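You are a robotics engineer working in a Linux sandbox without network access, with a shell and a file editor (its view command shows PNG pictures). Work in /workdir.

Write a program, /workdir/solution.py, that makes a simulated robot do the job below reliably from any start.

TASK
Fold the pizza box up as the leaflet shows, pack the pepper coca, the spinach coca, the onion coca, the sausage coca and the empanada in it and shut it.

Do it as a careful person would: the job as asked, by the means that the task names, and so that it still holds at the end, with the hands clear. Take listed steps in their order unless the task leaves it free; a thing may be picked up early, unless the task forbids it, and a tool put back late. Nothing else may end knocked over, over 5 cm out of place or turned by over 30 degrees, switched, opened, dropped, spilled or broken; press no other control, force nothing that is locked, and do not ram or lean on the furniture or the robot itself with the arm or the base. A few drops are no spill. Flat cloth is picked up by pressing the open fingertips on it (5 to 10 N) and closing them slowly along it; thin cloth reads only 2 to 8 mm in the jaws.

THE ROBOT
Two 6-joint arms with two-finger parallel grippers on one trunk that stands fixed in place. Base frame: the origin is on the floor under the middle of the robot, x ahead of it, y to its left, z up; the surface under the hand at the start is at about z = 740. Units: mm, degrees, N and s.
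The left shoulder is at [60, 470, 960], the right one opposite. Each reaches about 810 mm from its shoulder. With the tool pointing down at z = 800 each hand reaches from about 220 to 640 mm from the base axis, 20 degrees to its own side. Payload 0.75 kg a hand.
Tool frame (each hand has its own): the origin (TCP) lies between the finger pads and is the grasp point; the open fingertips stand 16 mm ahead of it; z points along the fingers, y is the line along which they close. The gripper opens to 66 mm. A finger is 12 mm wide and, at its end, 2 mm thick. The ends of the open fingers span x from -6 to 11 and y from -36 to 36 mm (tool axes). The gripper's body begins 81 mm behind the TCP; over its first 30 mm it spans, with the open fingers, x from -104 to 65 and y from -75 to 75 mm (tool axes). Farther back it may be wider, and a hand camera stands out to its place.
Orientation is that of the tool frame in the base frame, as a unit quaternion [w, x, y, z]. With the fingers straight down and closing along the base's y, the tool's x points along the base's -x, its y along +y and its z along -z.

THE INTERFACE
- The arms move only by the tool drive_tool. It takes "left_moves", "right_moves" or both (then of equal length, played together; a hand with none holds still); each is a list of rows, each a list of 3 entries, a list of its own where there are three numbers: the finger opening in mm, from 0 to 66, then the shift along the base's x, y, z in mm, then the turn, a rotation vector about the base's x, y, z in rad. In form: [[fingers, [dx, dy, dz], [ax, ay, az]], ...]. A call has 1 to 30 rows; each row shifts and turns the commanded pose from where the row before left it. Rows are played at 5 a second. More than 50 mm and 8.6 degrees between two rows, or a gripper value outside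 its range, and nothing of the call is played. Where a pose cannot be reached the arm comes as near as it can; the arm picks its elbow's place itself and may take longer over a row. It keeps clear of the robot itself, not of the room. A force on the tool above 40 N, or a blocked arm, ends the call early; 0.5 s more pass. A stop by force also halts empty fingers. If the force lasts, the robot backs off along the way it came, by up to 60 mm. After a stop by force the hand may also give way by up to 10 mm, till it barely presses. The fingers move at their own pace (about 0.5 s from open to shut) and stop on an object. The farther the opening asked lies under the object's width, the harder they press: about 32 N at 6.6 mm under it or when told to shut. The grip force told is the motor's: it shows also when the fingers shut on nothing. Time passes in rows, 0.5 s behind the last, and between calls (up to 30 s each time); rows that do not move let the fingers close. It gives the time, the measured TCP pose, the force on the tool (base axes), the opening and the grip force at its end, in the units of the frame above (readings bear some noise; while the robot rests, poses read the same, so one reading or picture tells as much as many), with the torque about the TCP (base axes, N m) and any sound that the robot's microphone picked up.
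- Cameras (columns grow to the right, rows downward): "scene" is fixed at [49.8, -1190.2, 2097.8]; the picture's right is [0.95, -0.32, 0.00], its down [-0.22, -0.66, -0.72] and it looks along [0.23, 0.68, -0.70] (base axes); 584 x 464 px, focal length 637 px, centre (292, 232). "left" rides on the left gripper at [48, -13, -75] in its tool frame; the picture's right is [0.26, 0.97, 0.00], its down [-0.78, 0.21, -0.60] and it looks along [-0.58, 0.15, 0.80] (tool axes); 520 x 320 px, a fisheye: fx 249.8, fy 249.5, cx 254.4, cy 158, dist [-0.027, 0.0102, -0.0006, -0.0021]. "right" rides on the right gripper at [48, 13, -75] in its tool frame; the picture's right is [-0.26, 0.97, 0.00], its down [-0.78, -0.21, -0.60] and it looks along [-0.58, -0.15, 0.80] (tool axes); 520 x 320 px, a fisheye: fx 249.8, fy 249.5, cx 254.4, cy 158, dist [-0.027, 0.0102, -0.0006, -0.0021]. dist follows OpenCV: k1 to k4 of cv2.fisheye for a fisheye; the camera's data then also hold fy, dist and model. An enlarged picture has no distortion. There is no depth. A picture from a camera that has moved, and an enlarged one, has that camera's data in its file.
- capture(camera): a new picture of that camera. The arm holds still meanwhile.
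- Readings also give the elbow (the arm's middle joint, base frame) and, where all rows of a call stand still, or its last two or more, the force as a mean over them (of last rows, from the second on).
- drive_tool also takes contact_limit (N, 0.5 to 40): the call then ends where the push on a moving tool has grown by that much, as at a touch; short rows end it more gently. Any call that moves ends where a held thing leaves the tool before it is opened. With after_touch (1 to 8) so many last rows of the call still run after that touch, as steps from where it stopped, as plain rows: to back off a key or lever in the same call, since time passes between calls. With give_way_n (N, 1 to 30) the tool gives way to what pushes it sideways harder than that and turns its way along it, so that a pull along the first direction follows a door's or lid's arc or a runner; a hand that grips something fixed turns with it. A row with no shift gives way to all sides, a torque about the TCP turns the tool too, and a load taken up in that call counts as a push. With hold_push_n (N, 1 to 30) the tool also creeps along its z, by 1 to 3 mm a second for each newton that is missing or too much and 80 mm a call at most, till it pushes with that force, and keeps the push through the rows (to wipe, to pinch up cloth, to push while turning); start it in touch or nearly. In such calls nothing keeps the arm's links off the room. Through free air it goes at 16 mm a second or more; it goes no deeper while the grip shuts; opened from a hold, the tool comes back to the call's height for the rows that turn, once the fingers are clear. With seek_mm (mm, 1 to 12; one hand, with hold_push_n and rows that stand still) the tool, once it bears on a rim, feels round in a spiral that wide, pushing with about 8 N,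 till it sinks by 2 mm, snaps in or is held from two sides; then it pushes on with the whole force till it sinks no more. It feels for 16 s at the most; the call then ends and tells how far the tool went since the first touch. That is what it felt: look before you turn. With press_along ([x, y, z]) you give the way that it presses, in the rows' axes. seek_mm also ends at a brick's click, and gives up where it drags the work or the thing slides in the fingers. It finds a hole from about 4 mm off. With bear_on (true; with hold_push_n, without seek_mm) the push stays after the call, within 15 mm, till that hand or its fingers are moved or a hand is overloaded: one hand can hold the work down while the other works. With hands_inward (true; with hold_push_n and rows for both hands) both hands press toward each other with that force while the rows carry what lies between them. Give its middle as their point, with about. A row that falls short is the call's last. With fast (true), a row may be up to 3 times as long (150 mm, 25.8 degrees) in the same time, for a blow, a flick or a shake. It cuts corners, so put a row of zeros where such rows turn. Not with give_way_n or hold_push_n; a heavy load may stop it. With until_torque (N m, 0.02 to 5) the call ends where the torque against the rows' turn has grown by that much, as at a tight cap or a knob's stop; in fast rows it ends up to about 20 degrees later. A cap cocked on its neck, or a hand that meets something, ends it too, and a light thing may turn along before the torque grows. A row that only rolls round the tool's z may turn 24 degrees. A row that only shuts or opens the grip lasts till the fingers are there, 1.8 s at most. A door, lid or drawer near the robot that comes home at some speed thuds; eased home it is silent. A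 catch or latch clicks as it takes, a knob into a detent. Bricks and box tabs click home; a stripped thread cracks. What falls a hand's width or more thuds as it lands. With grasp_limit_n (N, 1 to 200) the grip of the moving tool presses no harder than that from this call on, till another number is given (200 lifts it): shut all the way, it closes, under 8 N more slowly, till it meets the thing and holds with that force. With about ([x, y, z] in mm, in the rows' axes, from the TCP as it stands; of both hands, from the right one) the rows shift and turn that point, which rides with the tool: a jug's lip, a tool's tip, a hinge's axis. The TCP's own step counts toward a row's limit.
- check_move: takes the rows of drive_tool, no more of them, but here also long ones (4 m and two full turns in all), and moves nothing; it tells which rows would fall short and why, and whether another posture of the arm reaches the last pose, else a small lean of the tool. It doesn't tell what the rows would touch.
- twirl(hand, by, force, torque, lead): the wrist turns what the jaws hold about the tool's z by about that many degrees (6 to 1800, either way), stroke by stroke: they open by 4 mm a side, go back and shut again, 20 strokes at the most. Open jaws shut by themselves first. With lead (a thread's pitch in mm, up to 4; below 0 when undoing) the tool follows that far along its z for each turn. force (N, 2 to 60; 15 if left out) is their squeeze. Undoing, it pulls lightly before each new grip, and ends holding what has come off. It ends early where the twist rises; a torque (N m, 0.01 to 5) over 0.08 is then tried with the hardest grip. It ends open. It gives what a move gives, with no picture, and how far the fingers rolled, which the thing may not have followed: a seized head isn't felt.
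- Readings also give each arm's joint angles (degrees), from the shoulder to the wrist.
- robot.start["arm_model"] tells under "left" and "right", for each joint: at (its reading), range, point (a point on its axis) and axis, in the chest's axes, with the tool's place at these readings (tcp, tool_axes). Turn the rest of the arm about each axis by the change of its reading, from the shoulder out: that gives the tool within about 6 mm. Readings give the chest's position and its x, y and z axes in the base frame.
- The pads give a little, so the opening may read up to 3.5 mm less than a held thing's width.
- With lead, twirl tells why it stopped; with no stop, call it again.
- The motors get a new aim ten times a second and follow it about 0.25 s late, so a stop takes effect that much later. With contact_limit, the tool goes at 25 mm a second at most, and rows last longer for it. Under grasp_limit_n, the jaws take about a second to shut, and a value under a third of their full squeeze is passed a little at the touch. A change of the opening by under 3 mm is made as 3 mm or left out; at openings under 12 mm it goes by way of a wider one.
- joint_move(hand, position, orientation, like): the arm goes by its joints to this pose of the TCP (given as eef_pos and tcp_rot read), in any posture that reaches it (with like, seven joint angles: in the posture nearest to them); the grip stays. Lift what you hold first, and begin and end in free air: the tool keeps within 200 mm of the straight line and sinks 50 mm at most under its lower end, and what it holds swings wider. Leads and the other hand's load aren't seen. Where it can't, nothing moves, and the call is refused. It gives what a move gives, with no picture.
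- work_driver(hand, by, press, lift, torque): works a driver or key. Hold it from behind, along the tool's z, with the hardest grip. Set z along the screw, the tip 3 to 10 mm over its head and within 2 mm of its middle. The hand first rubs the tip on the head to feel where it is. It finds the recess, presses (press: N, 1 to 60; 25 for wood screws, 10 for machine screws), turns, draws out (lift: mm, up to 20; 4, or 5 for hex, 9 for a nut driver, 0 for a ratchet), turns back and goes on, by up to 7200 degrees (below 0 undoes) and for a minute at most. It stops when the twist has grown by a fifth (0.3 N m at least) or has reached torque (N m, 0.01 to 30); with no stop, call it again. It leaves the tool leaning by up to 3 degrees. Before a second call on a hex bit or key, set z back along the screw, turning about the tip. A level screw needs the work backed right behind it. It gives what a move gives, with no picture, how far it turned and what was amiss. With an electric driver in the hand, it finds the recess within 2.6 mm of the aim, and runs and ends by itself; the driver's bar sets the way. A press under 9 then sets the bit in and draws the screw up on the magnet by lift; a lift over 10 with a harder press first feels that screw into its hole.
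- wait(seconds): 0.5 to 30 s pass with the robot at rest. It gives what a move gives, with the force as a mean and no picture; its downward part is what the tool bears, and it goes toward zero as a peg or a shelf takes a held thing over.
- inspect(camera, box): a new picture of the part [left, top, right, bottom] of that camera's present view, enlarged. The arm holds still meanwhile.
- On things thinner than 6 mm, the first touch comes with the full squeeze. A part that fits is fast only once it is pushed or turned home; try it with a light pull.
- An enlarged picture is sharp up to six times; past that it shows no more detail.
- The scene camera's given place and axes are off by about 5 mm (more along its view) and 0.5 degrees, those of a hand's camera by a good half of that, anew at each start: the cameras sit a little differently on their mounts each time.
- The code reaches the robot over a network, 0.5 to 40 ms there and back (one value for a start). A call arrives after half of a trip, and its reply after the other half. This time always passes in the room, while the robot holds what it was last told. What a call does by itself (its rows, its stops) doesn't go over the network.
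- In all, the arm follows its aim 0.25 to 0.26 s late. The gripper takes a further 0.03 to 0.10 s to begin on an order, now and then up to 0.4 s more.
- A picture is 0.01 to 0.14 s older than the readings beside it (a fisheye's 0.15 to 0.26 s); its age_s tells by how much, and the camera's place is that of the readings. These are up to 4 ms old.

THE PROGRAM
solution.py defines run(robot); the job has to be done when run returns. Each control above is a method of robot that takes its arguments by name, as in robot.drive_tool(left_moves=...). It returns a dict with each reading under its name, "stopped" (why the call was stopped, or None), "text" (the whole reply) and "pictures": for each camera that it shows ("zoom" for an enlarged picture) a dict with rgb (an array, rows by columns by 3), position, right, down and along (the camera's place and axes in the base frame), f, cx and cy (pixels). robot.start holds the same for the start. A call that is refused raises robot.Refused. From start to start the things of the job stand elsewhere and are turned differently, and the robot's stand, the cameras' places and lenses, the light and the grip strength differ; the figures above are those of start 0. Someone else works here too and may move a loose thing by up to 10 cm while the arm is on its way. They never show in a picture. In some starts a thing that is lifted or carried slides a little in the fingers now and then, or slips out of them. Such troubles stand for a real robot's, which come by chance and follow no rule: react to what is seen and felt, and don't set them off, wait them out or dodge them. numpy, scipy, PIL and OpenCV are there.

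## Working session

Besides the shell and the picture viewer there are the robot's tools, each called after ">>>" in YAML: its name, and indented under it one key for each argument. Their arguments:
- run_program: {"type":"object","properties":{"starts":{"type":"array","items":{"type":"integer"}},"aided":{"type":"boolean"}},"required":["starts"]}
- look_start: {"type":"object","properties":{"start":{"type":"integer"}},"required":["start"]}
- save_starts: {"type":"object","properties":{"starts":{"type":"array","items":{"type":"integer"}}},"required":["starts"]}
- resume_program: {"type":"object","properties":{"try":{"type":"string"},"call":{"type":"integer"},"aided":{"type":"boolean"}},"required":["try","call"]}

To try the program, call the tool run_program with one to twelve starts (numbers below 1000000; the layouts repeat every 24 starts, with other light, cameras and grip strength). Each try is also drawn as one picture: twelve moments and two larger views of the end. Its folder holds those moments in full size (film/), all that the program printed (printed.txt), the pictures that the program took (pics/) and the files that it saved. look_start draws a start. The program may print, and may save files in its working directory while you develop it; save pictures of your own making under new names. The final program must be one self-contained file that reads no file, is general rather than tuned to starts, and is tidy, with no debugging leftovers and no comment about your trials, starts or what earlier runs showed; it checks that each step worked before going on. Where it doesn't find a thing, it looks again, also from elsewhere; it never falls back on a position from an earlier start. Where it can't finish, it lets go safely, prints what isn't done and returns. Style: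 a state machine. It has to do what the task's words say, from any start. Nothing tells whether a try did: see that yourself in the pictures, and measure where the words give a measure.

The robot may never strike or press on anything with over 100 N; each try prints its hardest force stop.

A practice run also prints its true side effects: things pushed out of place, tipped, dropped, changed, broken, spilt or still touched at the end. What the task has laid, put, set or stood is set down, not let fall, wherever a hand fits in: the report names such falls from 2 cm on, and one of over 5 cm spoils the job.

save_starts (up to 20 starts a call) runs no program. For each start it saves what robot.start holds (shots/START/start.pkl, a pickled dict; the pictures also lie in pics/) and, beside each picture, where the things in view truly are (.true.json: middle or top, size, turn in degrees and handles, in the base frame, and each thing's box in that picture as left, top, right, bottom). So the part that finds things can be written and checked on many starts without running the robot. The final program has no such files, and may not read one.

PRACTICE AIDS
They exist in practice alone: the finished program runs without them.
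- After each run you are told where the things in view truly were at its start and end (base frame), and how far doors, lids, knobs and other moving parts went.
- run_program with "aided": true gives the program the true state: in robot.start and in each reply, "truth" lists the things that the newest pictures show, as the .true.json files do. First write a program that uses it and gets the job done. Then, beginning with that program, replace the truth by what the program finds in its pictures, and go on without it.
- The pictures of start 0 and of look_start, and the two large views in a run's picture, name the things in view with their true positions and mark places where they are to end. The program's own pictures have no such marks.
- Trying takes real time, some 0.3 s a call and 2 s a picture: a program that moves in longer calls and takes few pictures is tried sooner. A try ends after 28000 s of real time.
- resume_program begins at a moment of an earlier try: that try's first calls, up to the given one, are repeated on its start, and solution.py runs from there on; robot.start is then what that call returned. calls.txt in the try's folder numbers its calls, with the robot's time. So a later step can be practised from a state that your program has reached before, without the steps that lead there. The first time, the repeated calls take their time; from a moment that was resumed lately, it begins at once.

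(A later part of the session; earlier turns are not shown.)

```bash
cd /workdir && cat dev/lib2.py
```

```text
import numpy as np, cv2
from scipy.spatial.transform import Rotation as Rot
from scipy import ndimage as ndi
np.set_printoptions(precision=1, suppress=True, linewidth=200)
def rv(v): return cv2.Rodrigues(np.asarray(v,float))[0]
def logR(R): return Rot.from_matrix(R).as_rotvec()
def unit(v): v=np.asarray(v,float); return v/(np.linalg.norm(v)+1e-12)
def rad(a): return np.radians(a)
X,Y,Z=np.eye(3); DOWN=np.diag([-1.,1,-1])
def frame(z,y):
    z=unit(z); y=np.asarray(y,float); y=unit(y-z*(y@z)); return np.c_[np.cross(y,z),y,z]
def lean(d,a): return unit(d)*np.sin(rad(a))-Z*np.cos(rad(a))
SH={'left':np.array([60,470,960.]),'right':np.array([60,-470,960.])}
def other(h): return 'left' if h=='right' else 'right'
def outward(h,P): d=np.array(P)-SH[h]; d[2]=0; return unit(d)
def natural(h,P,a):
    d=outward(h,P); return frame(lean(d,a),np.cross(Z,d))
def tipto(P,R,y=0.,x=2.5): return np.asarray(P,float)-R@np.array([x,y,16.])
FRIC=rad(np.array([.1,.68,.3,.2,.28,.2])); STIFF=np.degrees(np.array([.9,5,4,.2,1.3,.18]))*1000
def diff(a,b): return np.r_[a[0]-b[0],logR(a[1]@b[1].T)]
def plus(a,d): return a[0]+d[:3],rv(d[3:])@a[1]
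def mul(a,b): return a[0]+a[1]@b[0],a[1]@b[1]
def inv(a): return -a[1].T@a[0],a[1].T
class Kin:
    def __init__(s,m,chest=(0,0,960.)):
        k=[0,1,3,4,5,6]
        s.at=np.array(m['at'])[k]; s.rng=np.array(m['range'])[k]; s.pt=np.array(m['point'])[k]+chest
        s.ax=np.array([unit(m['axis'][i]) for i in k]); s.p0=np.array(m['tcp'])+chest
        u,_,vt=np.linalg.svd(np.array(m['tool_axes']).T); s.R0=u@vt
    def fk(s,q):
        R=np.eye(3); t=np.zeros(3); P=[];A=[]
        for i in range(6):
            P.append(R@s.pt[i]+t); A.append(R@s.ax[i])
            Ri=rv(s.ax[i]*rad(q[i]-s.at[i]))
            t=t+R@(s.pt[i]-Ri@s.pt[i]); R=R@Ri
        p=R@s.p0+t; A=np.array(A)
        return p,R@s.R0,np.r_[np.cross(A,p-np.array(P)).T,A.T]
    def ik(s,p,R,q0,it=40):
        q=np.array(q0,float); Wt=np.array([1,1,1,200,200,200.])
        for _ in range(it):
            pp,RR,J=s.fk(q)
            e=np.r_[p-pp,cv2.Rodrigues(R@RR.T)[0].ravel()]*Wt
            if np.linalg.norm(e)<0.05: break
            Jw=J*Wt[:,None]
            d=np.degrees(Jw.T@np.linalg.solve(Jw@Jw.T+100*np.eye(6),e))
            d*=min(1,15/max(abs(d).max(),1e-9)); q=np.clip(q+d,s.rng[:,0],s.rng[:,1])
        return q,np.linalg.norm(e),J
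    def shift(s,pose,q,dq): return mul(pose,mul(inv(s.fk(q)[:2]),s.fk(q+dq)[:2]))
# ---- cameras
def cam_pose(p):
    u,_,vt=np.linalg.svd(np.c_[p['right'],p['down'],p['along']]); return np.array(p['position'],float),u@vt
def project(p,X):
    if p.get('model')=='fisheye':
        r=np.hypot(X[...,0],X[...,1])+1e-9; t=np.arctan2(r,X[...,2]); k=p['dist']; t2=t*t
        s=t*(1+t2*(k[0]+t2*(k[1]+t2*(k[2]+t2*k[3]))))/r
        return np.stack([p['f']*X[...,0]*s+p['cx'],p['fy']*X[...,1]*s+p['cy']],-1)-0.5
    z=np.maximum(X[...,2],1e-3)
    return np.stack([p['f']*X[...,0]/z+p['cx'],p['f']*X[...,1]/z+p['cy']],-1)-0.5
def rays(p,px):
    px=np.asarray(px,float)+0.5; x=(px[...,0]-p['cx'])/p['f']; y=(px[...,1]-p['cy'])/p.get('fy',p['f'])
    if p.get('model')=='fisheye':
        d=np.hypot(x,y)+1e-9; t=d.copy(); k=p['dist']
        for _ in range(8): t2=t*t; t=d/(1+t2*(k[0]+t2*(k[1]+t2*(k[2]+t2*k[3]))))
        return np.stack([x/d*np.sin(t),y/d*np.sin(t),np.cos(t)],-1)
    v=np.stack([x,y,np.ones_like(x)],-1); return v/np.linalg.norm(v,axis=-1,keepdims=True)
def sample(im,px): return ndi.map_coordinates(im,[px[...,1],px[...,0]],order=1,mode='nearest')
HALF=[(0,-199.8),(38.5,-199.8),(38.5,-202.4),(71.5,-202.4),(71.5,-199.8),(95,-199.8),(98,-149.2),(98,-142.7),(104.5,-142.7),(104.5,-146.8),(141,-146.8),(150.9,-127),(150.9,-88.2),(152.7,-88.2),(152.7,88.2),(150.9,88.2),(150.9,127),(141,146.8),(104.5,146.8),(104.5,142.7),(97,142.7),(97,149),(108,152),(116,159),(124,169),(132,182),(139,196),(139,292.5),(97,308),(97,315.6),(92,315.6),(80,357.6),(0,357.6)]
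def outline(): h=np.array(HALF,float); return np.r_[h,h[-2:0:-1]*[-1,1]]
def sdf(poly,res=0.5,ext=(-260,260,-320,480)):
    W=int((ext[1]-ext[0])/res); H=int((ext[3]-ext[2])/res); m=np.zeros((H*2,W*2),np.uint8)
    cv2.fillPoly(m,[np.round(((poly-[ext[0],ext[2]])/res*2-.5)*16).astype(np.int32)],255,shift=4)
    d=(cv2.distanceTransform(255-m,cv2.DIST_L2,5)-cv2.distanceTransform(m,cv2.DIST_L2,5))*res/2+res/4
    d=cv2.resize(d,(W,H),interpolation=cv2.INTER_AREA); gy,gx=np.gradient(cv2.GaussianBlur(d,(0,0),1),res)
    return lambda P:[sample(a,(P[:,:2]-[ext[0],ext[2]])/res-.5) for a in (d,gx,gy)]
def card_edges(rgb):
    im=cv2.GaussianBlur(rgb.astype(np.float32),(0,0),0.8)+4; B=im[...,2]; red=np.log(im[...,0]/B)
    gx=cv2.Sobel(B,cv2.CV_32F,1,0)/8; gy=cv2.Sobel(B,cv2.CV_32F,0,1)/8; m=np.hypot(gx,gy)
    ys,xs=np.nonzero((m>4)&(m>0.07*B)); P=np.c_[xs,ys].astype(float); n=-np.c_[gx[ys,xs],gy[ys,xs]]/m[ys,xs,None]
    at=lambda a,t: sample(a,P+n*t)
    a,b,c=at(m,-1),at(m,0),at(m,1); ok=(b>=a)&(b>c); P,n,a,b,c=P[ok],n[ok],a[ok],b[ok],c[ok]
    P+=n*(0.5*(a-c)/(a-2*b+c))[:,None]
    ok=(at(red,6)-at(red,-3)>0.35)&(at(B,-3)>1.5*at(B,5))&(at(red,-3)<0.35)&(at(B,-3)>45)
    return P[ok],n[ok]
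def finger_lines(w):
    "points on the fingertips' silhouettes, a step along each line, and a point inside the finger"
    A=np.array([7.7,w/2,16]); B=np.array([-2.6,w/2,16]); P=[];T=[]
    for a,b,n in ((A+Y,A+Y+np.array([.2,.46,-1])*18,8),(A,B,6),(B,B+np.array([-.32,.09,-1])*25,8)):
        for t in np.linspace(.2,.85,n): P.append(a+(b-a)*t); T.append(unit(b-a))
    P=np.array(P); T=np.array(T); I=np.tile([2.5,w/2+2,6],(len(P),1)); m=[1,-1,1]
    return np.r_[P,P*m],np.r_[T,T*m],np.r_[I,I*m]
class Est:
    "joint offsets (deg) and camera mount (mm, deg) of each arm, and the box's place (mm, deg)"
    def __init__(s):
        s.x=np.zeros(27); s.P=np.diag(np.array(([1.2,1,1,2.5,2,1.5]+[3]*3+[.3]*3)*2+[300,300,90.])**2); s.f=sdf(outline())
    def o(s,h): return 0 if h=='left' else 12
    def box(s,x=None): x=s.x if x is None else x; return np.array([x[24],x[25],740.]),rv(Z*rad(x[26]))
    def loosen(s,mm,deg): s.P[24:,24:]+=np.diag([mm,mm,deg])**2
    def setbox(s,b,mm,deg): s.x[24:]=b; s.P[24:]=0; s.P[:,24:]=0; s.loosen(mm,deg)
    def mount(s,a,p,x):
        m=mul(inv(a.read()),cam_pose(p)); d=x[s.o(a.h)+6:][:6]; return plus(m,np.r_[d[:3],rad(d[3:])])
    def cam(s,a,p,x=None):
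        x=s.x if x is None else x
        return mul(inv(s.box(x)),mul(a.kin.shift(a.read(),a.q(),x[s.o(a.h):][:6]),s.mount(a,p,x)))
    def jac(s,f,idx):
        c=f(s.x); G=np.zeros((6,len(s.x)))
        for i in idx: x=s.x.copy(); x[i]+=.05; G[:,i]=diff(f(x),c)/.05
        return c,G
    def update(s,G,N,d,H):
        "d, H: the posterior mean of a pose offset and the measurement's information"
        S=G@s.P@G.T+N; K=s.P@G.T@np.linalg.inv(S); s.x=s.x+K@d
        s.P=s.P-K@(S-np.linalg.inv(np.linalg.inv(S)+H))@K.T
    def fingers(s,a,p):
        o=s.o(a.h); c0,G=s.jac(lambda x:s.mount(a,p,x),range(o+6,o+12)); N=np.diag([.25]*3+[.001]*3)**2; L=np.linalg.inv(G@s.P@G.T+N)
        P,T,I=finger_lines(a.g.r[a.h+'_width']); im=cv2.GaussianBlur(p['rgb'].astype(np.float32).max(2),(0,0),.7); d=np.zeros(6)
        def at(d):
            c=plus(c0,d); px=project(p,(P-c[0])@c[1]); t=project(p,(P+T-c[0])@c[1])-px; n=np.c_[t[:,1],-t[:,0]]; n/=np.linalg.norm(n,axis=1)[:,None]
            return px,n*np.sign(((px-project(p,(I-c[0])@c[1]))*n).sum(1))[:,None]
        if s.P[o+6,o+6]>2:
            best=-1e9; sh=np.stack(np.meshgrid(np.arange(-26,27),np.arange(-26,27)),-1).reshape(-1,1,2); lg=np.log(im+10)
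            for dr in (-7.5,-5,-2.5,0,2.5,5,7.5):
                e=np.r_[c0[1][:,2]*dr,0,0,0]; px,n=at(e); sc=np.clip(sample(lg,px+sh+n*1.5)-sample(lg,px+sh-n*1.5),-.5,.6).sum(1)
                if sc.max()>best: best=sc.max(); k=sh[sc.argmax(),0]; d=e-np.r_[c0[1][:,:2]@k*(105-dr)/p['f'],0,0,0]
        for r in (4,3,2,2):
            px,n=at(d); ts=np.arange(-r-1,r+1.1,.5); prof=sample(im,px[:,None]+n[:,None]*ts[:,None]); gr=prof[:,2:]-prof[:,:-2]
            k=gr[:,1:-1].argmax(1)+1; i=np.arange(len(px)); u,v,w=gr[i,k-1],gr[i,k],gr[i,k+1]; e=ts[k+1]+np.clip(.25*(u-w)/np.minimum(u-2*v+w,-1e-6),-.5,.5)
            J=np.stack([((at(d+h)[0]-px)*n).sum(1)/h.sum() for h in np.diag([.1]*3+[.001]*3)],1); W=(v>10)/(1+(e/(r/3))**2)**2/.6**2
            H=J.T@(J*W[:,None]); d=d+np.linalg.solve(H+L,J.T@(W*e)-L@d)
        good=((v>10)&(abs(e)<1)).sum()
        if good>24: s.update(G,N,d,H)
        return good
    def blank(s,a,p,keep=None):
        o=s.o(a.h); c0,G=s.jac(lambda x:s.cam(a,p,x),[*range(o,o+12),24,25,26]); N=np.diag([.5]*3+[.002]*3)**2; L=np.linalg.inv(G@s.P@G.T+N)
        P,n=card_edges(p['rgb']); r1=rays(p,P); r2=rays(p,P+n); d=np.zeros(6)
        for sc in (20,12,8,5,3,2,1.5,1,1):
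            for _ in range(3):
                c,R=plus(c0,d); w=r1@R.T; wz=np.minimum(w[:,2],-1e-3); t=(3-c[2])/wz; Q=c+w*t[:,None]
                w2=r2@R.T; M=(c+w2*((3-c[2])/np.minimum(w2[:,2],-1e-3))[:,None]-Q)[:,:2]
                e,gx,gy=s.f(Q); g=np.c_[gx,gy]; dot=(M*g).sum(1); g3=np.c_[g,-(g*w[:,:2]).sum(1)/wz]
                J=np.c_[g3,np.cross(w*t[:,None],g3)]; sig=np.maximum(abs(dot),t/p['f']); ok=(dot>0.3*np.linalg.norm(M,axis=1))&(wz<-0.15)
                if keep: ok&=keep(Q)
                r=e/sig; W=ok/(1+(r/sc)**2)**2/sig**2/(5*max(1,sc)); H=J.T@(J*W[:,None]); d-=np.linalg.solve(H+L,J.T@(W*e)+L@d)
        inl=(ok&(abs(r)<1.5)).sum()
        if inl>100: s.update(G,N,d,H)
        return inl,len(P),d
# ---- motion
class Arm:
    def __init__(s,g,h,model):
        s.g=g; s.h=h; s.kin=Kin(model); s.cmd=s.read(); s.des=s.read(); s.lag=np.zeros(6); s.bias=np.zeros(6); s.force=np.zeros(3)
        w=g.r[h+'_width']; s.w=66. if w>60 else (0. if w<2 else w)
    def read(s):
        r=s.g.r; q=r[s.h+'_tcp_rot']; return np.array(r[s.h+'_eef_pos'],float), Rot.from_quat([q[1],q[2],q[3],q[0]]).as_matrix()
    def dq(s): return s.g.e.x[s.g.e.o(s.h):][:6]
    def pose(s): return s.kin.shift(s.read(),s.q(),s.dq())
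    def q(s): return np.array(s.g.r[s.h+'_joint angles'])[[0,1,3,4,5,6]]
    def F(s): return np.array(s.g.r[s.h+'_contact_force'])
    def plan(s,way,step,turn):
        "way: tuples (p,R,w,force) of the true tool pose; returns list of (row,state)"
        dq=s.dq(); q,_,J=s.kin.ik(*s.des,s.q()); des=s.kin.shift(s.des,q,dq); q=q+dq
        cmd=s.cmd; lag=s.lag.copy(); w=s.w; F=s.force; out=[]
        for wp in way:
            wp=list(wp)+[None]*(4-len(wp))
            tgt=(des[0] if wp[0] is None else np.array(wp[0],float), des[1] if wp[1] is None else wp[1]); w=w if wp[2] is None else wp[2]
            F1=F if wp[3] is None else np.array(wp[3],float)
            d=diff(tgt,des); n=max(1,int(np.ceil(max(np.linalg.norm(d[:3])/step,np.degrees(np.linalg.norm(d[3:]))/turn,np.linalg.norm(F1-F)/5)-1e-6)))
            for i in range(1,n+1):
                x=plus(des,d*i/n); q1,_,J=s.kin.ik(*x,q,8); Fi=F+(F1-F)*i/n
                lag=np.clip(lag+(q1-q)/0.06,-1,1); q=q1; x=s.kin.shift(x,q,-dq)
                tau=J.T@np.r_[Fi,np.cross(x[1][:,2]*16,Fi)]
                c=plus(x,s.bias+J@(FRIC*lag+tau/STIFF)); dd=diff(c,cmd)
                m=int(np.ceil(max(np.linalg.norm(dd[:3])/49,np.degrees(np.linalg.norm(dd[3:]))/8.5,1e-6)))
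                for k in range(m):
                    cmd=plus(cmd,dd/m); out.append(([float(w),(dd[:3]/m).tolist(),(dd[3:]/m).tolist()],(cmd,x,lag,w,Fi)))
            des=tgt; F=F1
        return out
    def aim(s): return s.kin.shift(s.des,s.q(),s.dq())
    def miss(s): r=s.read(); return s.des[0]-r[0]+(s.des[1]-r[1])[:,2]*16
    def needed(s,n=3,gain=.8,cap=14):
        "the push that would make up for what the fingertip lags behind its aim (n=2: level only)"
        J=s.kin.fk(s.q())[2]; J=J[:3]+np.cross(J[3:].T,s.read()[1][:,2]*16).T; C=(J/STIFF)@J.T; F=s.force.copy()
        F[:n]+=gain*np.linalg.solve(C[:n,:n]+.15*np.eye(n),s.miss()[:n]); F[:n]*=min(1,cap/max(np.linalg.norm(F[:n]),1e-6)); return F
    def learn(s):
        m=s.read(); J=s.kin.fk(s.q())[2]
        s.bias=diff(s.cmd,m)-J@(FRIC*s.lag); s.des=m
LOG=[]; PICS=[]; MARKS={}; RESUME=None
def done():
    import pickle; pickle.dump((LOG,PICS),open('log.pkl','wb')); pickle.dump(MARKS,open('marks.pkl','wb')); print(' '*1600)
class Abort(Exception): pass
def run(robot):
    try: main(Rig(robot),robot)
    except Abort: pass
    finally: done()
class Rig:
    strict=True
    def __init__(s,robot):
        s.robot=robot; s.r=robot.start; s.T={}; s.n=0; s.note(s.r); s.e=Est()
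        s.m={}; s.skip=None
        if s.r.get('time',0)>0.5:
            import pickle; MARKS.update(pickle.load(open(f'/workdir/runs/{RESUME[0]}/marks.pkl','rb'))); k=MARKS[RESUME[1]]; s.skip=RESUME[1]
            s.model,s.scene,s.n,s.e.x,s.e.P,s.m,s.r=k['g']; s.T={**k['T'],**s.T}; s.box()
        else: s.model=s.r['arm_model']; s.scene=s.r['pictures']['scene']
        s.a={h:Arm(s,h,s.model[h]) for h in SH}; s.L=s.a['left']; s.R=s.a['right']
        if s.skip:
            for h in SH: s.a[h].__dict__.update(k[h])
    def stages(s,*L):
        import copy
        for name,f in L:
            if s.skip:
                if s.skip==name: s.skip=None
                continue
            f(); s.ang('== '+name)
            MARKS[name]=copy.deepcopy({'g':(s.model,s.scene,s.n,s.e.x,s.e.P,s.m,{k:v for k,v in s.r.items() if k!='pictures'}),'T':s.T,**{h:{k:v for k,v in s.a[h].__dict__.items() if k not in('g','kin')} for h in SH}})
    def note(s,r):
        if 'left_eef_pos' in r: s.r=r
        for t in r.get('truth',[]) or []: s.T[t['name'].replace('pizza box ','')]=t
        s.fresh={t['name'].replace('pizza box ','') for t in r.get('truth',[]) or []}
        return r
    def go(s,left=None,right=None,step=30,turn=6,free=False,late=False,**kw):
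        pl={h:s.a[h].plan(w,step,turn) for h,w in (('left',left),('right',right)) if w}
        for h,v in pl.items():
            if late: v.append(([v[-1][0][0],[0,0,0],[0,0,0]],v[-1][1])); ws=[s.a[h].w]+[x[0][0] for x in v]; v[:]=[([float(w),*x[0][1:]],x[1][:3]+(w,x[1][4])) for x,w in zip(v,ws)]
        n=max(map(len,pl.values()))
        for h,v in pl.items(): v+=[([v[-1][0][0],[0,0,0],[0,0,0]],v[-1][1])]*(n-len(v))
        for i in range(0,n,30):
            r=s.note(s.robot.drive_tool(**{h+'_moves':[x[0] for x in v[i:i+30]] for h,v in pl.items()},**kw)); s.n+=1
            bad=False
            for h,v in pl.items():
                a=s.a[h]; a.cmd,a.des,a.lag,a.w,a.force=v[i:i+30][-1][1]
                short=[r[k] for k in r if k.startswith(h+' hand out')]
                if r['stopped'] or short: a.cmd=a.read(); a.des=a.read(); a.force=np.zeros(3); bad=True; print('!!',s.n,h,r['stopped'] and r['stopped'][:70],short)
            snd=[l for l in r['text'].split('\n') if 'sound' in l or 'click' in l or 'heard' in l]
            if snd: print('SOUND',s.n,snd)
            LOG.append(({k:v for k,v in r.items() if k not in('pictures',)},{h:(s.a[h].cmd,s.a[h].des,s.a[h].lag,s.a[h].force) for h in SH}))
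            if bad and s.strict: raise Abort()
            if bad: return False
        s.err={h:diff(s.a[h].read(),s.a[h].des) for h in pl}
        if free:
            for h in pl: s.a[h].learn()
        return True
    def mv(s,h,*way,**kw): return s.go(**{h:list(way)},**kw)
    def ang(s,tag=''):
        short=lambda n:''.join(w[0] for w in n.split()).upper()
        b=s.T['pizza box']
        print(s.n,tag,'box',*map(int,b['centre']),int(b['yaw']),b['tilt'] or '',' '.join(f"{short(n)}={t['now']:.1f}" for n,t in s.T.items() if 'now' in t and abs(t['now'])>0.4 and n in s.fresh))
    def cap(s,cam):
        s.n+=1; p=s.note(s.robot.capture(camera=cam))['pictures'][cam]; PICS.append((cam,p,{k:v for k,v in s.r.items() if k not in('pictures','truth')},dict(s.T),s.e.x.copy())); return p
    def look(s,h,keep=None,say=False):
        p=s.cap(h); a=s.a[h]; k=s.e.fingers(a,p) if a.w>30 else 0; n,m,d=s.e.blank(a,p,keep); s.box()
        if say: print(s.n,'look',h,k,n,m,d[:3],np.degrees(d[3:]))
    def zoom(s,p,size=300):
        c=s.scene; X=np.array(p)-c['position']; z=X@c['along']; x=c['f']*(X@c['right'])/z+c['cx']; y=c['f']*(X@c['down'])/z+c['cy']; r=c['f']*size/z/2
        s.n+=1
        return s.note(s.robot.inspect(camera='scene',box=[int(max(0,x-r)),int(max(0,y-r*.8)),int(min(584,x+r)),int(min(464,y+r*.8))]))['pictures']['zoom']
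    def truebox(s):
        b=s.T['pizza box']; s.e.setbox([*b['centre'][:2],b['yaw']],.5,.3); s.box()
    def box(s): s.C,s.B=s.e.box(); s.U,s.V=s.B[:,0],s.B[:,1]
    def W(s,u,v,z): return s.C+s.B@np.array([u,v,z],float)
    def tip(s,h,side=0):
        p,R=s.a[h].pose(); return s.B.T@(p+R@[2.5,side*s.r[h+'_width']/2,16]-s.C)
    def st(s,h,side=0,tag=''): s.ang(f"{tag} tip{s.tip(h,side)} F{s.B.T@s.a[h].F()}")
    def st2(s,h,tag=''): s.ang(f"{tag} {s.tip(h,1)}{s.tip(h,-1)} w{s.r[h+'_width']:.1f} F{s.B.T@s.a[h].F()}")
PARK={'left':np.array([300,380,960.]),'right':np.array([300,-380,960.])}
def calibrate(g,hands=SH,say=False):
    g.truebox(); g.go(left=[(PARK['left'],DOWN)],right=[(PARK['right'],DOWN)],free=True,step=45)
    for h in hands:
        sg=1 if h=='left' else -1; C=min((g.W(u,v,0) for u in(-40,0,40) for v in range(-100,260,20)),key=lambda P:abs(np.hypot(*(P-SH[h])[:2])-470)+abs(P[0]-380)/3)
        for d,a,roll in (((-20,50,120),0,0),((30,20,110),15,-50),((0,0,90),15,50)):
            P=C+np.array(d)*[1,sg,1]; R=natural(h,P,a)@rv(Z*rad(roll)*sg)
            g.mv(h,(P,R,66),(None,),free=True,step=45,turn=8); g.look(h,say=say)
        g.mv(h,(PARK[h],DOWN),free=True,step=45,turn=8)
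        if say: print(g.e.x[g.e.o(h):][:12],g.e.x[24:])
def settle(g,h,p,R,w=None,n=2,step=10):
    for _ in range(n): g.mv(h,(p,R,w),step=step,free=True)
def press(g,h,P,R,y=0,force=10,w=None,hover=60):
    T=tipto(P,R,y)
    g.mv(h,(T+Z*hover,R,w),(T+Z*25,),free=True); g.mv(h,(T+Z*6,),step=8,free=True)
    g.mv(h,(T-Z*1,),(None,None,None,-Z*force),step=4)
def release(g,h,up=80):
    a=g.a[h]; g.mv(h,(None,None,None,[0,0,0]),(a.aim()[0]+Z*up,),free=True)
def chisel(d,a,D405):
    R=frame(lean(d,a),d)
    if R[:,0]@D405>0: R=frame(lean(d,a),-np.asarray(d))
    return R,-np.sign(R[2,1])
```

```bash
cd /workdir && cat dev/geom.py dev/fold.py dev/plan.py dev/drag.py dev/tray.py dev/ear.py dev/e24.py; cat b.sh p.sh
```

```text
from scipy.spatial import cKDTree
def _box(x,y,z,s=12):
    ax=[np.linspace(a,b,max(2,int((b-a)/s)+2)) for a,b in (x,y,z)]
    G=np.stack(np.meshgrid(*ax),-1).reshape(-1,3)
    m=np.zeros(len(G),bool)
    for i,(a,b) in enumerate((x,y,z)): m|=(G[:,i]==a)|(G[:,i]==b)
    return G[m]
def fingers(w):
    P=[]
    for sg in (1,-1):
        for d in np.linspace(0,97,14):
            t=min(d,60); xa,xb=-4-t*.36,8+t*.36; yi=w/2+max(0,d-25)*.1; yo=w/2+2+t*.37
            for x in np.linspace(xa,xb,3 if d<30 else 5): P+=[[x,sg*yi,16-d],[x,sg*yo,16-d]]
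    return np.array(P)
BODY={h:np.r_[_box((-22,22),(-75,75),(-111,-81)),_box((-33,33),(-30,30),(-111,-81)),_box((36,62),(s*13-12,s*13+12),(-88,-63)),_box((-104,-40),(-21,21),(-150,-95)),_box((-35,28),(-22,22),(-215,-111))] for h,s in (('left',-1),('right',1))}
def armcloud(h,kin,q,w):
    p,R,J=kin.fk(q); P=np.r_[fingers(w),BODY[h]]@R.T+p
    Rr=np.eye(3); t=np.zeros(3)
    for i in range(2):
        Ri=rv(kin.ax[i]*rad(q[i]-kin.at[i])); t=t+Rr@(kin.pt[i]-Ri@kin.pt[i]); Rr=Rr@Ri
    el=Rr@kin.pt[2]+t; wr=p-R[:,2]*200; d=unit(wr-el); a=unit(np.cross(d,Z)); b=np.cross(a,d)
    ring=np.array([a*np.cos(t)+b*np.sin(t) for t in np.arange(8)*np.pi/4])*32
    return np.r_[P,(np.linspace(el,wr+d*15,14)[:,None]+ring).reshape(-1,3)]
def platform_gap(P):
    return np.sqrt(np.maximum(P[:,0]-170,0)**2+np.maximum(np.maximum(P[:,2]-833,770-P[:,2]),0)**2).min()
def gap(A,B): return cKDTree(A).query(B)[0].min()
FAKE=False; QUIET=False
def bite_path(L,d,a0,tmax,goal):
    "(tilt, opening, squeeze, flap angle) with one fingertip anchored d inside the crease"
    A=np.array([-d,1.5]); e=lambda a:np.array([np.cos(rad(a)),np.sin(rad(a))])
    edge=lambda a:L*e(a)+1.5*e(a-90)-A
    hc=max(edge(a0)[1],-2.4); out=[]; a=a0; t=0
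    while a0<36 and t<tmax:
        a+=2; D=edge(a); t=np.degrees(np.arctan2(D[1],D[0])-np.arcsin(hc/np.linalg.norm(D)))
        out.append((t,D@e(t)-.09*max(hc,0),4,a))
    if a0>=36 or a-t>40:
        while a<tmax+84:
            a+=2; D=edge(a); t=t if a0<36 else min(tmax,tmax*(a-a0)/max(104-a0,20)); out.append((t,min(66,D@e(t)-.09*(D@e(t+90))),1.5,a))
        if d>.74*L:
            r=(A+out[-1][1]*e(t))@e(a)
            while a<goal:
                a+=2; D=r*e(a)+1.5*e(a-90)-A; t=np.degrees(np.arctan2(D[1],D[0]))
                if edge(a)@e(t)-.09*(edge(a)@e(t+90))*-1<1: break
                out.append((t,np.linalg.norm(D),1.5,a))
    return out
def thin(path,dt=4,dw=3.2):
    out=[path[0]]
    for p in path[1:-1]:
        if abs(p[0]-out[-1][0])>=dt or abs(p[1]-out[-1][1])>=dw: out.append(p)
    return out+[path[-1]]
def bear(g,h,want):
    "press down until the arm reads about this force"
    a=g.a[h]; N=-a.force[2]
    for k in range(3):
        e=want-a.F()[2]
        if abs(e)<3 or FAKE: break
        N+=.7*e; g.mv(h,(None,None,None,-Z*N))
    return N
class Fold:
    def __init__(s,g,h,hinge,out,L,name,lean0=0):
        s.g=g; s.h=h; s.a=g.a[h]; s.hinge=hinge; s.out=np.array(out,float); s.L=L; s.name=name; s.lean0=lean0; s.skew=6 if lean0 else 0; s.frame()
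    def frame(s):
        g=s.g; s.o=g.B@s.out; s.ax=np.cross(s.o,Z); s.H=g.W(*s.hinge,0); d=outward(s.h,s.H)
        z=lean(s.ax*np.sign(s.ax@d),s.lean0); s.R0=frame(z,s.o)
        if s.R0[:,0]@-d<0: s.R0=frame(z,-s.o)
        s.so=np.sign(s.R0[:,1]@s.o); k=-1 if s.R0[2,0]>0 else 1; s.xc=2.5+5*k*min(1,s.lean0/3)
        s.R0=rv(-Z*rad(s.skew)*np.sign(np.cross(Z,s.R0[:,0]*k)@s.o))@s.R0
    def R(s,t): return rv(s.ax*rad(t))@s.R0
    def at(s,I,t,w,sq=0,F=None): return tipto(I,s.R(t),-s.so*w/2,s.xc),s.R(t),max(w-sq,0),F
    def share(s):
        "the part of the push that the outer fingertip bears"
        F=s.a.F(); M=np.array(s.g.r[s.h+'_moment'])*1000+np.cross(Z*16,F); return .5+M@s.ax/max(F[2],8)/s.g.r[s.h+'_width']
    def say(s,tag):
        if FAKE or QUIET and tag[:2] not in('of','ov'): return
        g=s.g; b=g.T['pizza box']; B=rv(Z*rad(b['yaw'])); H=np.array([*b['centre'][:2],740])+B@[*s.hinge,0]; p,R=s.a.pose(); w=g.r[s.h+'_width']
        I,O=[p+R@[2.5,k*s.so*w/2,16]-H for k in (-1,1)]
        print(f"{g.n} {tag} ({I@s.o:.0f},{I[2]:.1f}) ({O@s.o:.0f},{O[2]:.1f}) w{w:.1f} g{g.r[s.h+'_grip_force']:.0f} F{s.a.F()@s.o:.0f},{s.a.F()[2]:.0f} a={g.T[s.name]['now']:.0f} box",*map(int,b['centre'][:2]),int(b['yaw']))
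    def bite(s,a0,goal=160,tmax=40,first=False):
        g,h=s.g,s.h; flat=a0<5; d=min(66-s.L*np.cos(rad(a0))-1.5*np.sin(rad(a0))-(4 if a0<10 else 3.5),s.L+2); t0=-2.2 if flat else -1.5
        s.frame(); hov=max(12,s.L*np.sin(rad(a0))+10)
        if first: g.mv(h,s.at(s.H-s.o*d+Z*70,t0,66),free=True,step=45,turn=8); g.e.loosen(4,2); g.look(h)
        g.truebox(); s.frame(); I=s.H-s.o*d+Z*3
        g.mv(h,s.at(I+Z*hov,t0,66),free=True); g.mv(h,s.at(I+Z*hov,t0,66),s.at(I+Z*6,t0,66),free=True,step=12)
        g.mv(h,s.at(I,t0,66),(None,None,None,-Z*10),step=3); N=bear(g,h,26 if flat else 21)
        path=thin(bite_path(s.L,d,a0,tmax,goal)); F=-Z*N-s.o*2; sq=9 if flat else 6
        g.mv(h,s.at(I,t0,path[0][1],sq if a0<36 else 1.5,F),(None,),late=True,grasp_limit_n=11); s.say(f'shut d={d:.0f}')
        p1=[p for p in path if p[2]>2]; p2=[p for p in path if p[2]<2]
        if p1: g.mv(h,*[s.at(I,t,w,(sq if t<3 else 18 if flat else 10) if a-t<36 else 3) for t,w,_,a in p1],turn=8); s.say(f'turn {p1[-1][3]:.0f}')
        if p2:
            g.mv(h,*[s.at(I,t,w,k,F-Z*max(0,a-125)/7) for t,w,k,a in p2],(None,),(None,),turn=8,late=True,grasp_limit_n=20); s.say(f'over {p2[-1][3]:.0f}')
        t,w=path[-1][:2]; n=max(int((66-w)/6),3)
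        g.mv(h,(None,None,None,-Z*5),*[s.at(I,t+(10-t)*(k/n)**2,w+(66-w)*min(1,k/(n-1))) for k in range(1,n+1)],(None,None,None,[0,0,0]),s.at(I+Z*15,5,66),turn=8,late=True)
        g.mv(h,s.at(I+Z*(s.L*np.sin(rad(min(90,.63*path[-1][3])))+10),0,66),free=True); s.say('off')
        return .63*path[-1][3]-10.5 if FAKE else g.T[s.name]['now']
    def run(s,goal=160,enough=84,most=8):
        a=0
        for k in range(most):
            a=s.bite(a,goal,first=k==0)
            if a>enough: break
        release(s.g,s.h,50)
HULL=np.array([[x,y,z] for x in(-22,22) for y in(-75,75) for z in(-111,-96,-81)]+[[x,y,z] for x in(-104,-40) for y in(-21,21) for z in(-150,-122,-95)]+[[62,y,z] for y in(-25,25) for z in(-88,-63)],float)
def margin(a,poses,why=False):
    "how comfortably the arm holds these poses, in a row; below 0 it cannot"
    d=poses[0][0]-SH[a.h]; q=np.array([np.degrees(np.arctan2(d[1],d[0]))*np.sign(a.kin.ax[0][2]),35,90,0,55,0.]); M=[]
    q[0]=a.kin.at[0]+(np.degrees(np.arctan2(d[1],d[0]))-np.degrees(np.arctan2(*(a.kin.p0-SH[a.h])[1::-1])))*np.sign(a.kin.ax[0][2])
    for p,R,*_ in poses:
        q,e,_=a.kin.ik(p,R,q+a.dq()*0,50); r=q-a.dq(); P=HULL@R.T+p
        gap=np.hypot(np.maximum(P[:,0]-170,0),np.maximum(P[:,2]-833,0)).min()
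        M.append([(67-r[1])/5,(r[2]-20)/8,(r[4]-14)/8,(120-r[4])/5,(165-abs(r[3]))/10,(165-abs(r[5]))/10,(gap-8)/6,(P[:,2].min()-752)/6,(1-e)*5 if e>1 else 9])
    M=np.min(M,0)
    return (M.min(),['shoulder','elbow','sing','wrist','roll3','roll5','platform','table','reach'][M.argmin()]) if why else M.min()
def fold_poses(f):
    f.frame(); return [f.at(f.H-f.o*d+Z*3,t,w) for d,t,w in((10,0,66),(10,20,60),(10,40,57),(46,40,35),(46,20,60),(46,0,66))]
def best_fold(g,mid,out,L,name,span,hands=SH,say=False):
    out=np.array(out,float); al=np.cross(Z,out)[:2]; best=[]
    for h in hands:
        for k in (0,-.5,.5,-1,1):
            for ln in (6,12,18):
                f=Fold(g,h,np.array(mid)+al*k*span,out,L,name,ln); m,w=margin(g.a[h],fold_poses(f),True)
                best.append((min(m,1.2)-ln/40-abs(k)/5,len(best),f,m,w))
    _,_,f,m,w=max(best)
    if say: print(name,f.h,f.hinge,f.lean0,round(m,1),w)
    return f,m
FOLDS={'right side':((101.5,0),X,51.2,65),'left side':((-101.5,0),-X,51.2,65),'right lid wing':((97,245),X,42,35),'left lid wing':((-97,245),-X,42,35),'lid flap':((0,315.6),Y,42,55)}
def fold(g,name,**k):
    mid,out,L,span=FOLDS[name]; return best_fold(g,mid,out,L,name,span,**k)
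def best_press(g,h,spots,boxes,w=0):
    best=[]
    for uv in spots:
        for a in (0,12,24,36):
            P=[np.array([b[0],b[1],743.])+rv(Z*rad(b[2]))@[*uv,0] for b in boxes]; R=natural(h,np.mean(P,0),a)
            m=margin(g.a[h],[(tipto(p,R),R) for p in P]); best.append((min(m,1.5)-a/40-len(best)/100,len(best),uv,R))
    return max(best)[2:]
def drag(g,goal,N=9):
    b0=g.e.x[24:].copy(); goal=np.array(goal,float); goal[2]=b0[2]+(goal[2]-b0[2]+180)%360-180
    if np.linalg.norm((goal-b0)*[1,1,3])<8: return
    front='left' if g.V[1]<0 else 'right'; S={}
    for h,spots in ((front,[(0,-70),(60,-70),(-60,-70),(0,-120),(60,-120),(-60,-120)]),(other(front),[(0,230),(60,230),(-60,230),(0,290),(60,290),(-60,290)])):
        S[h]=best_press(g,h,spots,(b0,goal))
    def at(h,k,z=0):
        b=b0+(goal-b0)*k; return tipto(np.array([b[0],b[1],743.+z])+rv(Z*rad(b[2]))@[*S[h][0],0],S[h][1])
    both=lambda f,**kw:g.go(**{h:f(h) for h in SH},**kw)
    both(lambda h:[(at(h,0,90),S[h][1],0),(at(h,0,25),)],free=True,step=45,turn=8); both(lambda h:[(at(h,0,6),)],step=10,free=True)
    both(lambda h:[(at(h,0,-1),),(None,None,None,-Z*N)],step=4)
    far=max(np.linalg.norm(at(h,1)-at(h,0)) for h in SH); n=int(far/8)+2
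    push=lambda h:unit(at(h,1)-at(h,0))*N*.5*min(1,np.linalg.norm(at(h,1)-at(h,0))/10)-Z*N
    both(lambda h:[(at(h,k/n,-1),None,None,push(h)) for k in range(1,n+1)]+[(None,)]); g.ang('dragged')
    for _ in range(3):
        if max(np.linalg.norm(g.a[h].miss()[:2]) for h in SH)<3: break
        both(lambda h:[(None,None,None,g.a[h].needed(2,.9,12)),(None,)]); g.ang(f'fix {g.L.miss()} {g.R.miss()}')
    both(lambda h:[(None,None,None,-Z*N),(None,None,None,[0,0,0]),(at(h,1,10),),(at(h,1,120),)],free=True,step=40); g.ang('up')
    if FAKE: g.T['pizza box'].update(centre=[*goal[:2],741],yaw=goal[2])
def park(g,*hands): g.go(**{h:[(np.r_[g.a[h].aim()[0][:2],max(g.a[h].aim()[0][2],880)],),(PARK[h],DOWN,66)] for h in hands},free=True,step=45,turn=8)
def posture(a,poses):
    d=poses[0][0]-SH[a.h]; q=np.array([0,35,90,0,55,0.]); Q=[]
    q[0]=a.kin.at[0]+(np.degrees(np.arctan2(d[1],d[0]))-np.degrees(np.arctan2(*(a.kin.p0-SH[a.h])[1::-1])))*np.sign(a.kin.ax[0][2])
    for p,R,*_ in poses: q=a.kin.ik(p,R,q,50)[0]; Q.append(q)
    return Q
def clouds(a,poses): return np.concatenate([armcloud(a.h,a.kin,q,p[2]) for q,p in zip(posture(a,poses),poses)])
def hold(g,h,uv,work,want=20):
    "press the base down, leaning clear of the other hand's poses"
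    a=g.a[h]; tree=cKDTree(clouds(g.a[other(h)],work)); P=g.W(*uv,3); best=[]; d0=outward(h,P)
    for ln in (10,20,30,40):
        for az in (0,-30,30,-60,60):
            for roll in (0,-45,45):
                d=rv(Z*rad(az))@d0; R=frame(lean(d,ln),np.cross(Z,d))@rv(Z*rad(roll)); way=[(tipto(P+Z*90,R),R,0),(tipto(P,R),R,0)]; m=margin(a,way)
                if m>.2: c=tree.query(clouds(a,way[1:]))[0].min(); best.append((min(m,1)+min(c-30,30)/15-ln/60-abs(roll)/300,len(best),R,(ln,az,roll,float(round(m,1)),round(c))))
    _,_,R,info=max(best); print('hold',info); T=tipto(P,R)
    g.mv(h,(T+Z*110,R,0),(T+Z*25,),free=True,step=45,turn=8); g.mv(h,(T+Z*6,),step=10,free=True)
    g.mv(h,(T,),(None,None,None,-Z*10),step=4); bear(g,h,want)
def ear_way(g,h,su,sv,side,goal,ln):
    P0=g.W(su*101.5,sv*88.2,1.5); up=g.B@[su*np.cos(rad(side)),0,np.sin(rad(side))]; out=g.V*sv; inw=-g.U*su; R=natural(h,P0,ln)
    at=lambda e,z=0:(tipto(P0+up*32+Z*z+42*(out*np.cos(rad(e))+inw*np.sin(rad(e))),R),R,0)
    return at
def ear(g,h,su,sv,goal=150):
    name=f"{'right' if su>0 else 'left'} {'back' if sv>0 else 'front'} ear"; a=g.a[h]
    side=85 if FAKE else g.T[name.split()[0]+' side']['now']
    at=max(((min(margin(a,[f(e) for e in(-40,45,130)]),1)-ln/40,ln,f) for ln in(0,8,16) for f in[ear_way(g,h,su,sv,side,goal,ln)]))[2]
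    g.mv(h,at(-42,70),free=True,step=45,turn=8); g.mv(h,at(-42),free=True,step=20)
    for es in (range(-30,61,15),range(75,goal-30,15),[goal-16],[goal-16]):
        g.mv(h,*[at(e)+(a.needed(3,.6,5) if es[0]>0 and k==0 else None,) for k,e in enumerate(es)]); g.ang(f'{name} {es[-1]} {a.miss()}')
    g.mv(h,*[at(e)+([0,0,0],) for e in range(goal-35,40,-20)],at(45,70),free=True); g.ang('off')
def ears(g,h,sv):
    g.truebox(); work=[ear_way(g,h,su,sv,85,150,8)(e) for su in(1,-1) for e in(90,135)]
    hold(g,other(h),(0,-sv*62),work,18)
    for su in (1,-1): g.truebox(); ear(g,h,su,sv)
    park(g,h); release(g,other(h),100)
def turned(pose,P,ax,a): R=rv(unit(ax)*rad(a)); return P+R@(pose[0]-P),R@pose[1]
def ear_grip(g,h,su,sv,ln,flip):
    o=g.U*su; P=g.W(su*129.2,sv*108,0); d=g.V*np.sign(g.V@outward(h,P)); R=frame(lean(d,ln),o*flip)
    x=2.5-5*np.sign(R[2,0])*min(1,ln/3); T=(tipto(P,R,0,x),R)
    return lambda a,z=0:turned((T[0]+Z*z,R),g.W(su*101.5,0,1.5),np.cross(o,Z),a)
def ear_lift(g,su,top=42):
    name=('right' if su>0 else 'left')+' side'; best=[]
    for h in SH:
        for sv in(-1,1):
            for ln in(0,6,12):
                for flip in(1,-1):
                    f=ear_grip(g,h,su,sv,ln,flip); m,w=margin(g.a[h],[f(a) for a in(0,14,28,top)],True); best.append((min(m,1.2)-ln/20,len(best),h,sv,ln,flip,m,w))
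    _,_,h,sv,ln,flip,m,w=max(best); print(name,h,sv,ln,flip,round(m,1),w); a=g.a[h]
    f=ear_grip(g,h,su,sv,ln,flip); g.mv(h,(*f(0,70),54),free=True,step=45,turn=8); g.e.loosen(4,2); g.look(h); g.truebox(); f=ear_grip(g,h,su,sv,ln,flip)
    g.mv(h,f(0,18),free=True); g.mv(h,f(0,18),f(0,8),free=True,step=10)
    g.mv(h,f(0,0),(None,None,None,-Z*7),step=3); g.st2(h,'down')
    g.mv(h,(None,None,36),(None,),(None,),grasp_limit_n=200); g.st2(h,'shut')
    for t in (10,20,30,top): g.mv(h,(*f(t),None,-Z*3),turn=5); g.st2(h,f't{t}')
    g.mv(h,(*f(18),None,[0,0,0]),(None,None,56),(None,),late=True); p,R=f(18); g.mv(h,(p-R[:,2]*40,),free=True); g.ang('off')
    return h
def pry(s,first=False,want=27,P=3):
    g,h=s.g,s.h; s.frame(); t0=-3.3; a=s.a; d=62.5-s.L
    def tips(): p,R=a.pose(); w=g.r[h+'_width']; return [p+R@[s.xc,k*s.so*w/2,16] for k in(-1,1)]
    A=lambda:g.T[s.name]['now'] if not FAKE else 9
    W=lambda:g.r[h+'_width']
    if first: g.mv(h,s.at(s.H-s.o*d+Z*70,t0,66),free=True,step=45,turn=8); g.e.loosen(4,2); g.look(h)
    g.truebox(); s.frame(); I=s.H-s.o*d+Z*3
    g.mv(h,s.at(I+Z*14,t0,66),free=True); g.mv(h,s.at(I+Z*14,t0,66),s.at(I+Z*6,t0,66),free=True,step=12)
    g.mv(h,s.at(I,t0,66),(None,None,None,-Z*10),step=3); N=bear(g,h,20); F=-Z*N-s.o*P
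    g.mv(h,s.at(I,t0,62.5,6,F),(None,),(None,),late=True); I,O=tips(); txt=f'dz{I[2]-O[2]:.1f} w{W():.0f} g{g.r[h+"_grip_force"]:.0f} F{a.F()[2]:.0f}'
    for al in (2,13,17,21,27):
        if al<14: N=bear(g,h,want); F=-Z*N-s.o*P; I=np.r_[tips()[0][:2],743]; w=W(); d=w-s.L+1
        t=np.degrees(np.arctan2(s.L*np.sin(rad(al))-3,s.L*np.cos(rad(al))+d))+.5; g.mv(h,s.at(I,t,w-al*al/500,11 if al>2 else 8,F),turn=3)
        txt+=f" |a{A():.0f} w{W():.0f} g{g.r[h+'_grip_force']:.0f} F{a.F()@s.o:.0f},{a.F()[2]:.0f}"
        if A()<2 and al>2: break
    g.mv(h,(None,None,None,-Z*5),s.at(I,t,66),(None,),(None,None,None,[0,0,0]),s.at(I+Z*25,0,66),late=True)
    print(txt,f'r{A():.1f}',*map(int,g.T['pizza box']['centre'][:2])); return A()
def main(g,robot):
    def t():
        g.strict=False
        for name in ('left lid wing','left side','lid flap','right side'):
            g.truebox(); k,m=fold(g,name); print(name,k.h,k.lean0,round(m,1))
            if m>0:
                for i in range(3):
                    if pry(k,first=i==0)>1.5: break
                park(g,k.h)
        print(' '*700)
    g.stages(('place',0),('t',t))
RESUME=('034_start21','place')
cd /workdir; cat dev/lib2.py dev/geom.py dev/fold.py dev/plan.py dev/drag.py dev/tray.py dev/ear.py "$@" > solution.py
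R=$(ls -d /workdir/runs/* | tail -${2:-1}); for r in $R; do grep -v '^ *$' $r/printed.txt | sed 's/  */ /g;s/\[ /[/g' | cut -c1-170 | tail -${1:-60}; done
```

View /workdir/start0/pics/000_scene.png

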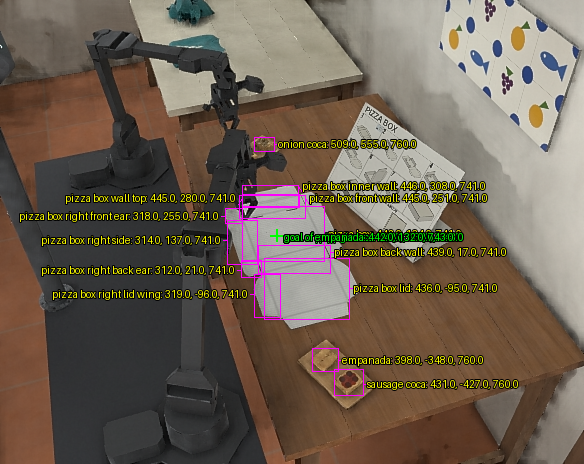

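```bash
cd /workdir && sh p.sh 30; ls start0 start0/pics; ls view | head -50; cat shots/0/pics/000_scene.true.json | head -c 5000
```

```text
left lid wing right 6 1.0
dz3.0 w59 g4 F8 |a3 w58 g16 F15,26 |a12 w58 g22 F15,26 |a15 w57 g22 F15,25 |a19 w57 g22 F15,26 |a24 w55 g18 F14,30 r6.8 385 16
left side right 12 1.7
dz2.9 w59 g7 F12 |a3 w59 g17 F13,21 |a11 w54 g15 F14,25 |a15 w54 g15 F14,27 |a18 w54 g16 F13,27 |a22 w54 g15 F14,28 r4.7 380 17
lid flap right 6 1.4
!! 73 right stopped in row 3 (right hand): the force on the tool passed its limit []
!! 74 right stopped in row 3 (right hand): the force on the tool passed its limit []
dz2.8 w59 g6 F20 |a3 w52 g3 F4,2 |a0 w56 g2 F-4,6 r1.2 379 27
!! 86 right stopped in row 2 (right hand): the force on the tool passed its limit []
dz2.8 w59 g5 F18 |a3 w54 g7 F4,8 |a11 w53 g18 F10,35 |a0 w62 g0 F1,8 r0.2 381 33
dz3.1 w59 g3 F23 |a-0 w51 g2 F8,19 |a0 w38 g0 F6,20 r0.2 380 38
right side left 6 1.3
dz3.3 w58 g4 F21 |a1 w51 g4 F10,23 |a10 w48 g20 F11,24 |a14 w48 g19 F12,26 |a17 w48 g20 F12,25 |a23 w48 g20 F13,27 r4.9 386 35
114 == t box 386 35 741 172 RLW=0.5 LLW=6.8
start0:
pics

start0/pics:
000_left.json
000_left.png
000_right.json
000_right.png
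000_scene.json
000_scene.png
a.png
b.png
c.png
m0.png
m1.png
{"time_s": 0.0, "things": [{"name": "pizza box", "centre": [442.0, 134.0, 741.0], "size": [203.0, 183.0, 3.0], "yaw": 179.0, "tilt": 0, "foot_top_z": [740.0, 743.0], "box": [242, 206, 324, 261]}, {"name": "pepper coca", "centre": [365.0, 463.0, 760.0], "size": [56.0, 46.0, 20.0], "yaw": -62.0, "tilt": 0, "foot_top_z": [750.0, 770.0]}, {"name": "pizza box inside", "top": [442.0, 132.0, 743.0], "size": [176.0, 146.0], "yaw": 179.0}, {"name": "spinach coca", "centre": [437.0, 509.0, 760.0], "size": [56.0, 46.0, 20.0], "yaw": -64.0, "tilt": 0, "foot_top_z": [750.0, 770.0]}, {"name": "onion coca", "centre": [509.0, 555.0, 760.0], "size": [56.0, 46.0, 20.0], "yaw": -54.0, "tilt": 0, "foot_top_z": [750.0, 770.0], "box": [254, 137, 274, 151]}, {"name": "sausage coca", "centre": [431.0, -427.0, 760.0], "size": [56.0, 46.0, 20.0], "yaw": 23.0, "tilt": 0, "foot_top_z": [750.0, 770.0], "box": [334, 369, 363, 395]}, {"name": "empanada", "centre": [398.0, -348.0, 760.0], "size": [56.0, 46.0, 20.0], "yaw": 26.0, "tilt": 0, "foot_top_z": [750.0, 770.0], "box": [312, 348, 338, 371]}, {"name": "pizza box right lid wing", "centre": [319.0, -96.0, 741.0], "handles": [[303.0, -107.0, 741.0]], "moves": "turns", "axis": [0.03, 1.0, 0.0], "pivot": [339.0, -93.0, 741.0], "now": 0.0, "shut_open": [90.0, 0.0], "box": [254, 274, 280, 317]}, {"name": "pizza box right front ear", "centre": [318.0, 255.0, 741.0], "handles": [[322.0, 277.0, 741.0]], "moves": "turns", "axis": [1.0, -0.03, 0.0], "pivot": [316.0, 225.0, 741.0], "now": -0.0, "shut_open": [90.0, 0.0], "box": [225, 208, 242, 223]}, {"name": "pizza box right back ear", "centre": [312.0, 21.0, 741.0], "handles": [[315.0, -1.0, 741.0]], "moves": "turns", "axis": [-1.0, 0.03, 0.0], "pivot":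 [312.0, 49.0, 741.0], "now": 0.0, "shut_open": [90.0, 0.0], "box": [241, 260, 261, 277]}, {"name": "pizza box wall top", "centre": [445.0, 280.0, 741.0], "moves": "turns", "axis": [1.0, -0.03, 0.0], "pivot": [445.0, 277.0, 741.0], "now": -0.0, "shut_open": [90.0, 0.0], "box": [242, 194, 299, 207]}, {"name": "pizza box inner wall", "centre": [446.0, 308.0, 741.0], "handles": [[446.0, 326.0, 741.0]], "moves": "turns", "axis": [1.0, -0.03, 0.0], "pivot": [445.0, 283.0, 741.0], "now": -0.0, "shut_open": [90.0, 0.0], "box": [242, 185, 298, 206]}, {"name": "pizza box front wall", "centre": [445.0, 251.0, 741.0], "moves": "turns", "axis": [1.0, -0.03, 0.0], "pivot": [444.0, 226.0, 741.0], "now": -0.0, "shut_open": [90.0, 0.0], "box": [239, 195, 305, 218]}, {"name": "pizza box lid", "centre": [436.0, -95.0, 741.0], "moves": "turns", "axis": [-1.0, 0.03, 0.0], "pivot": [438.0, -9.0, 741.0], "now": 0.0, "shut_open": [90.0, 0.0], "box": [264, 258, 349, 319]}, {"name": "pizza box back wall", "centre": [439.0, 17.0, 741.0], "moves": "turns", "axis": [-1.0, 0.03, 0.0], "pivot": [439.0, 42.0, 741.0], "now": -0.0, "shut_open": [90.0, 0.0], "box": [258, 245, 330, 273]}, {"name": "pizza box right side", "centre": [314.0, 137.0, 741.0], "moves": "turns", "axis": [0.03, 1.0, 0.0], "pivot": [340.0, 137.0, 741.0], "now": 0.0, "shut_open": [90.0, 0.0], "box": [227, 220, 257, 264]}]}
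```

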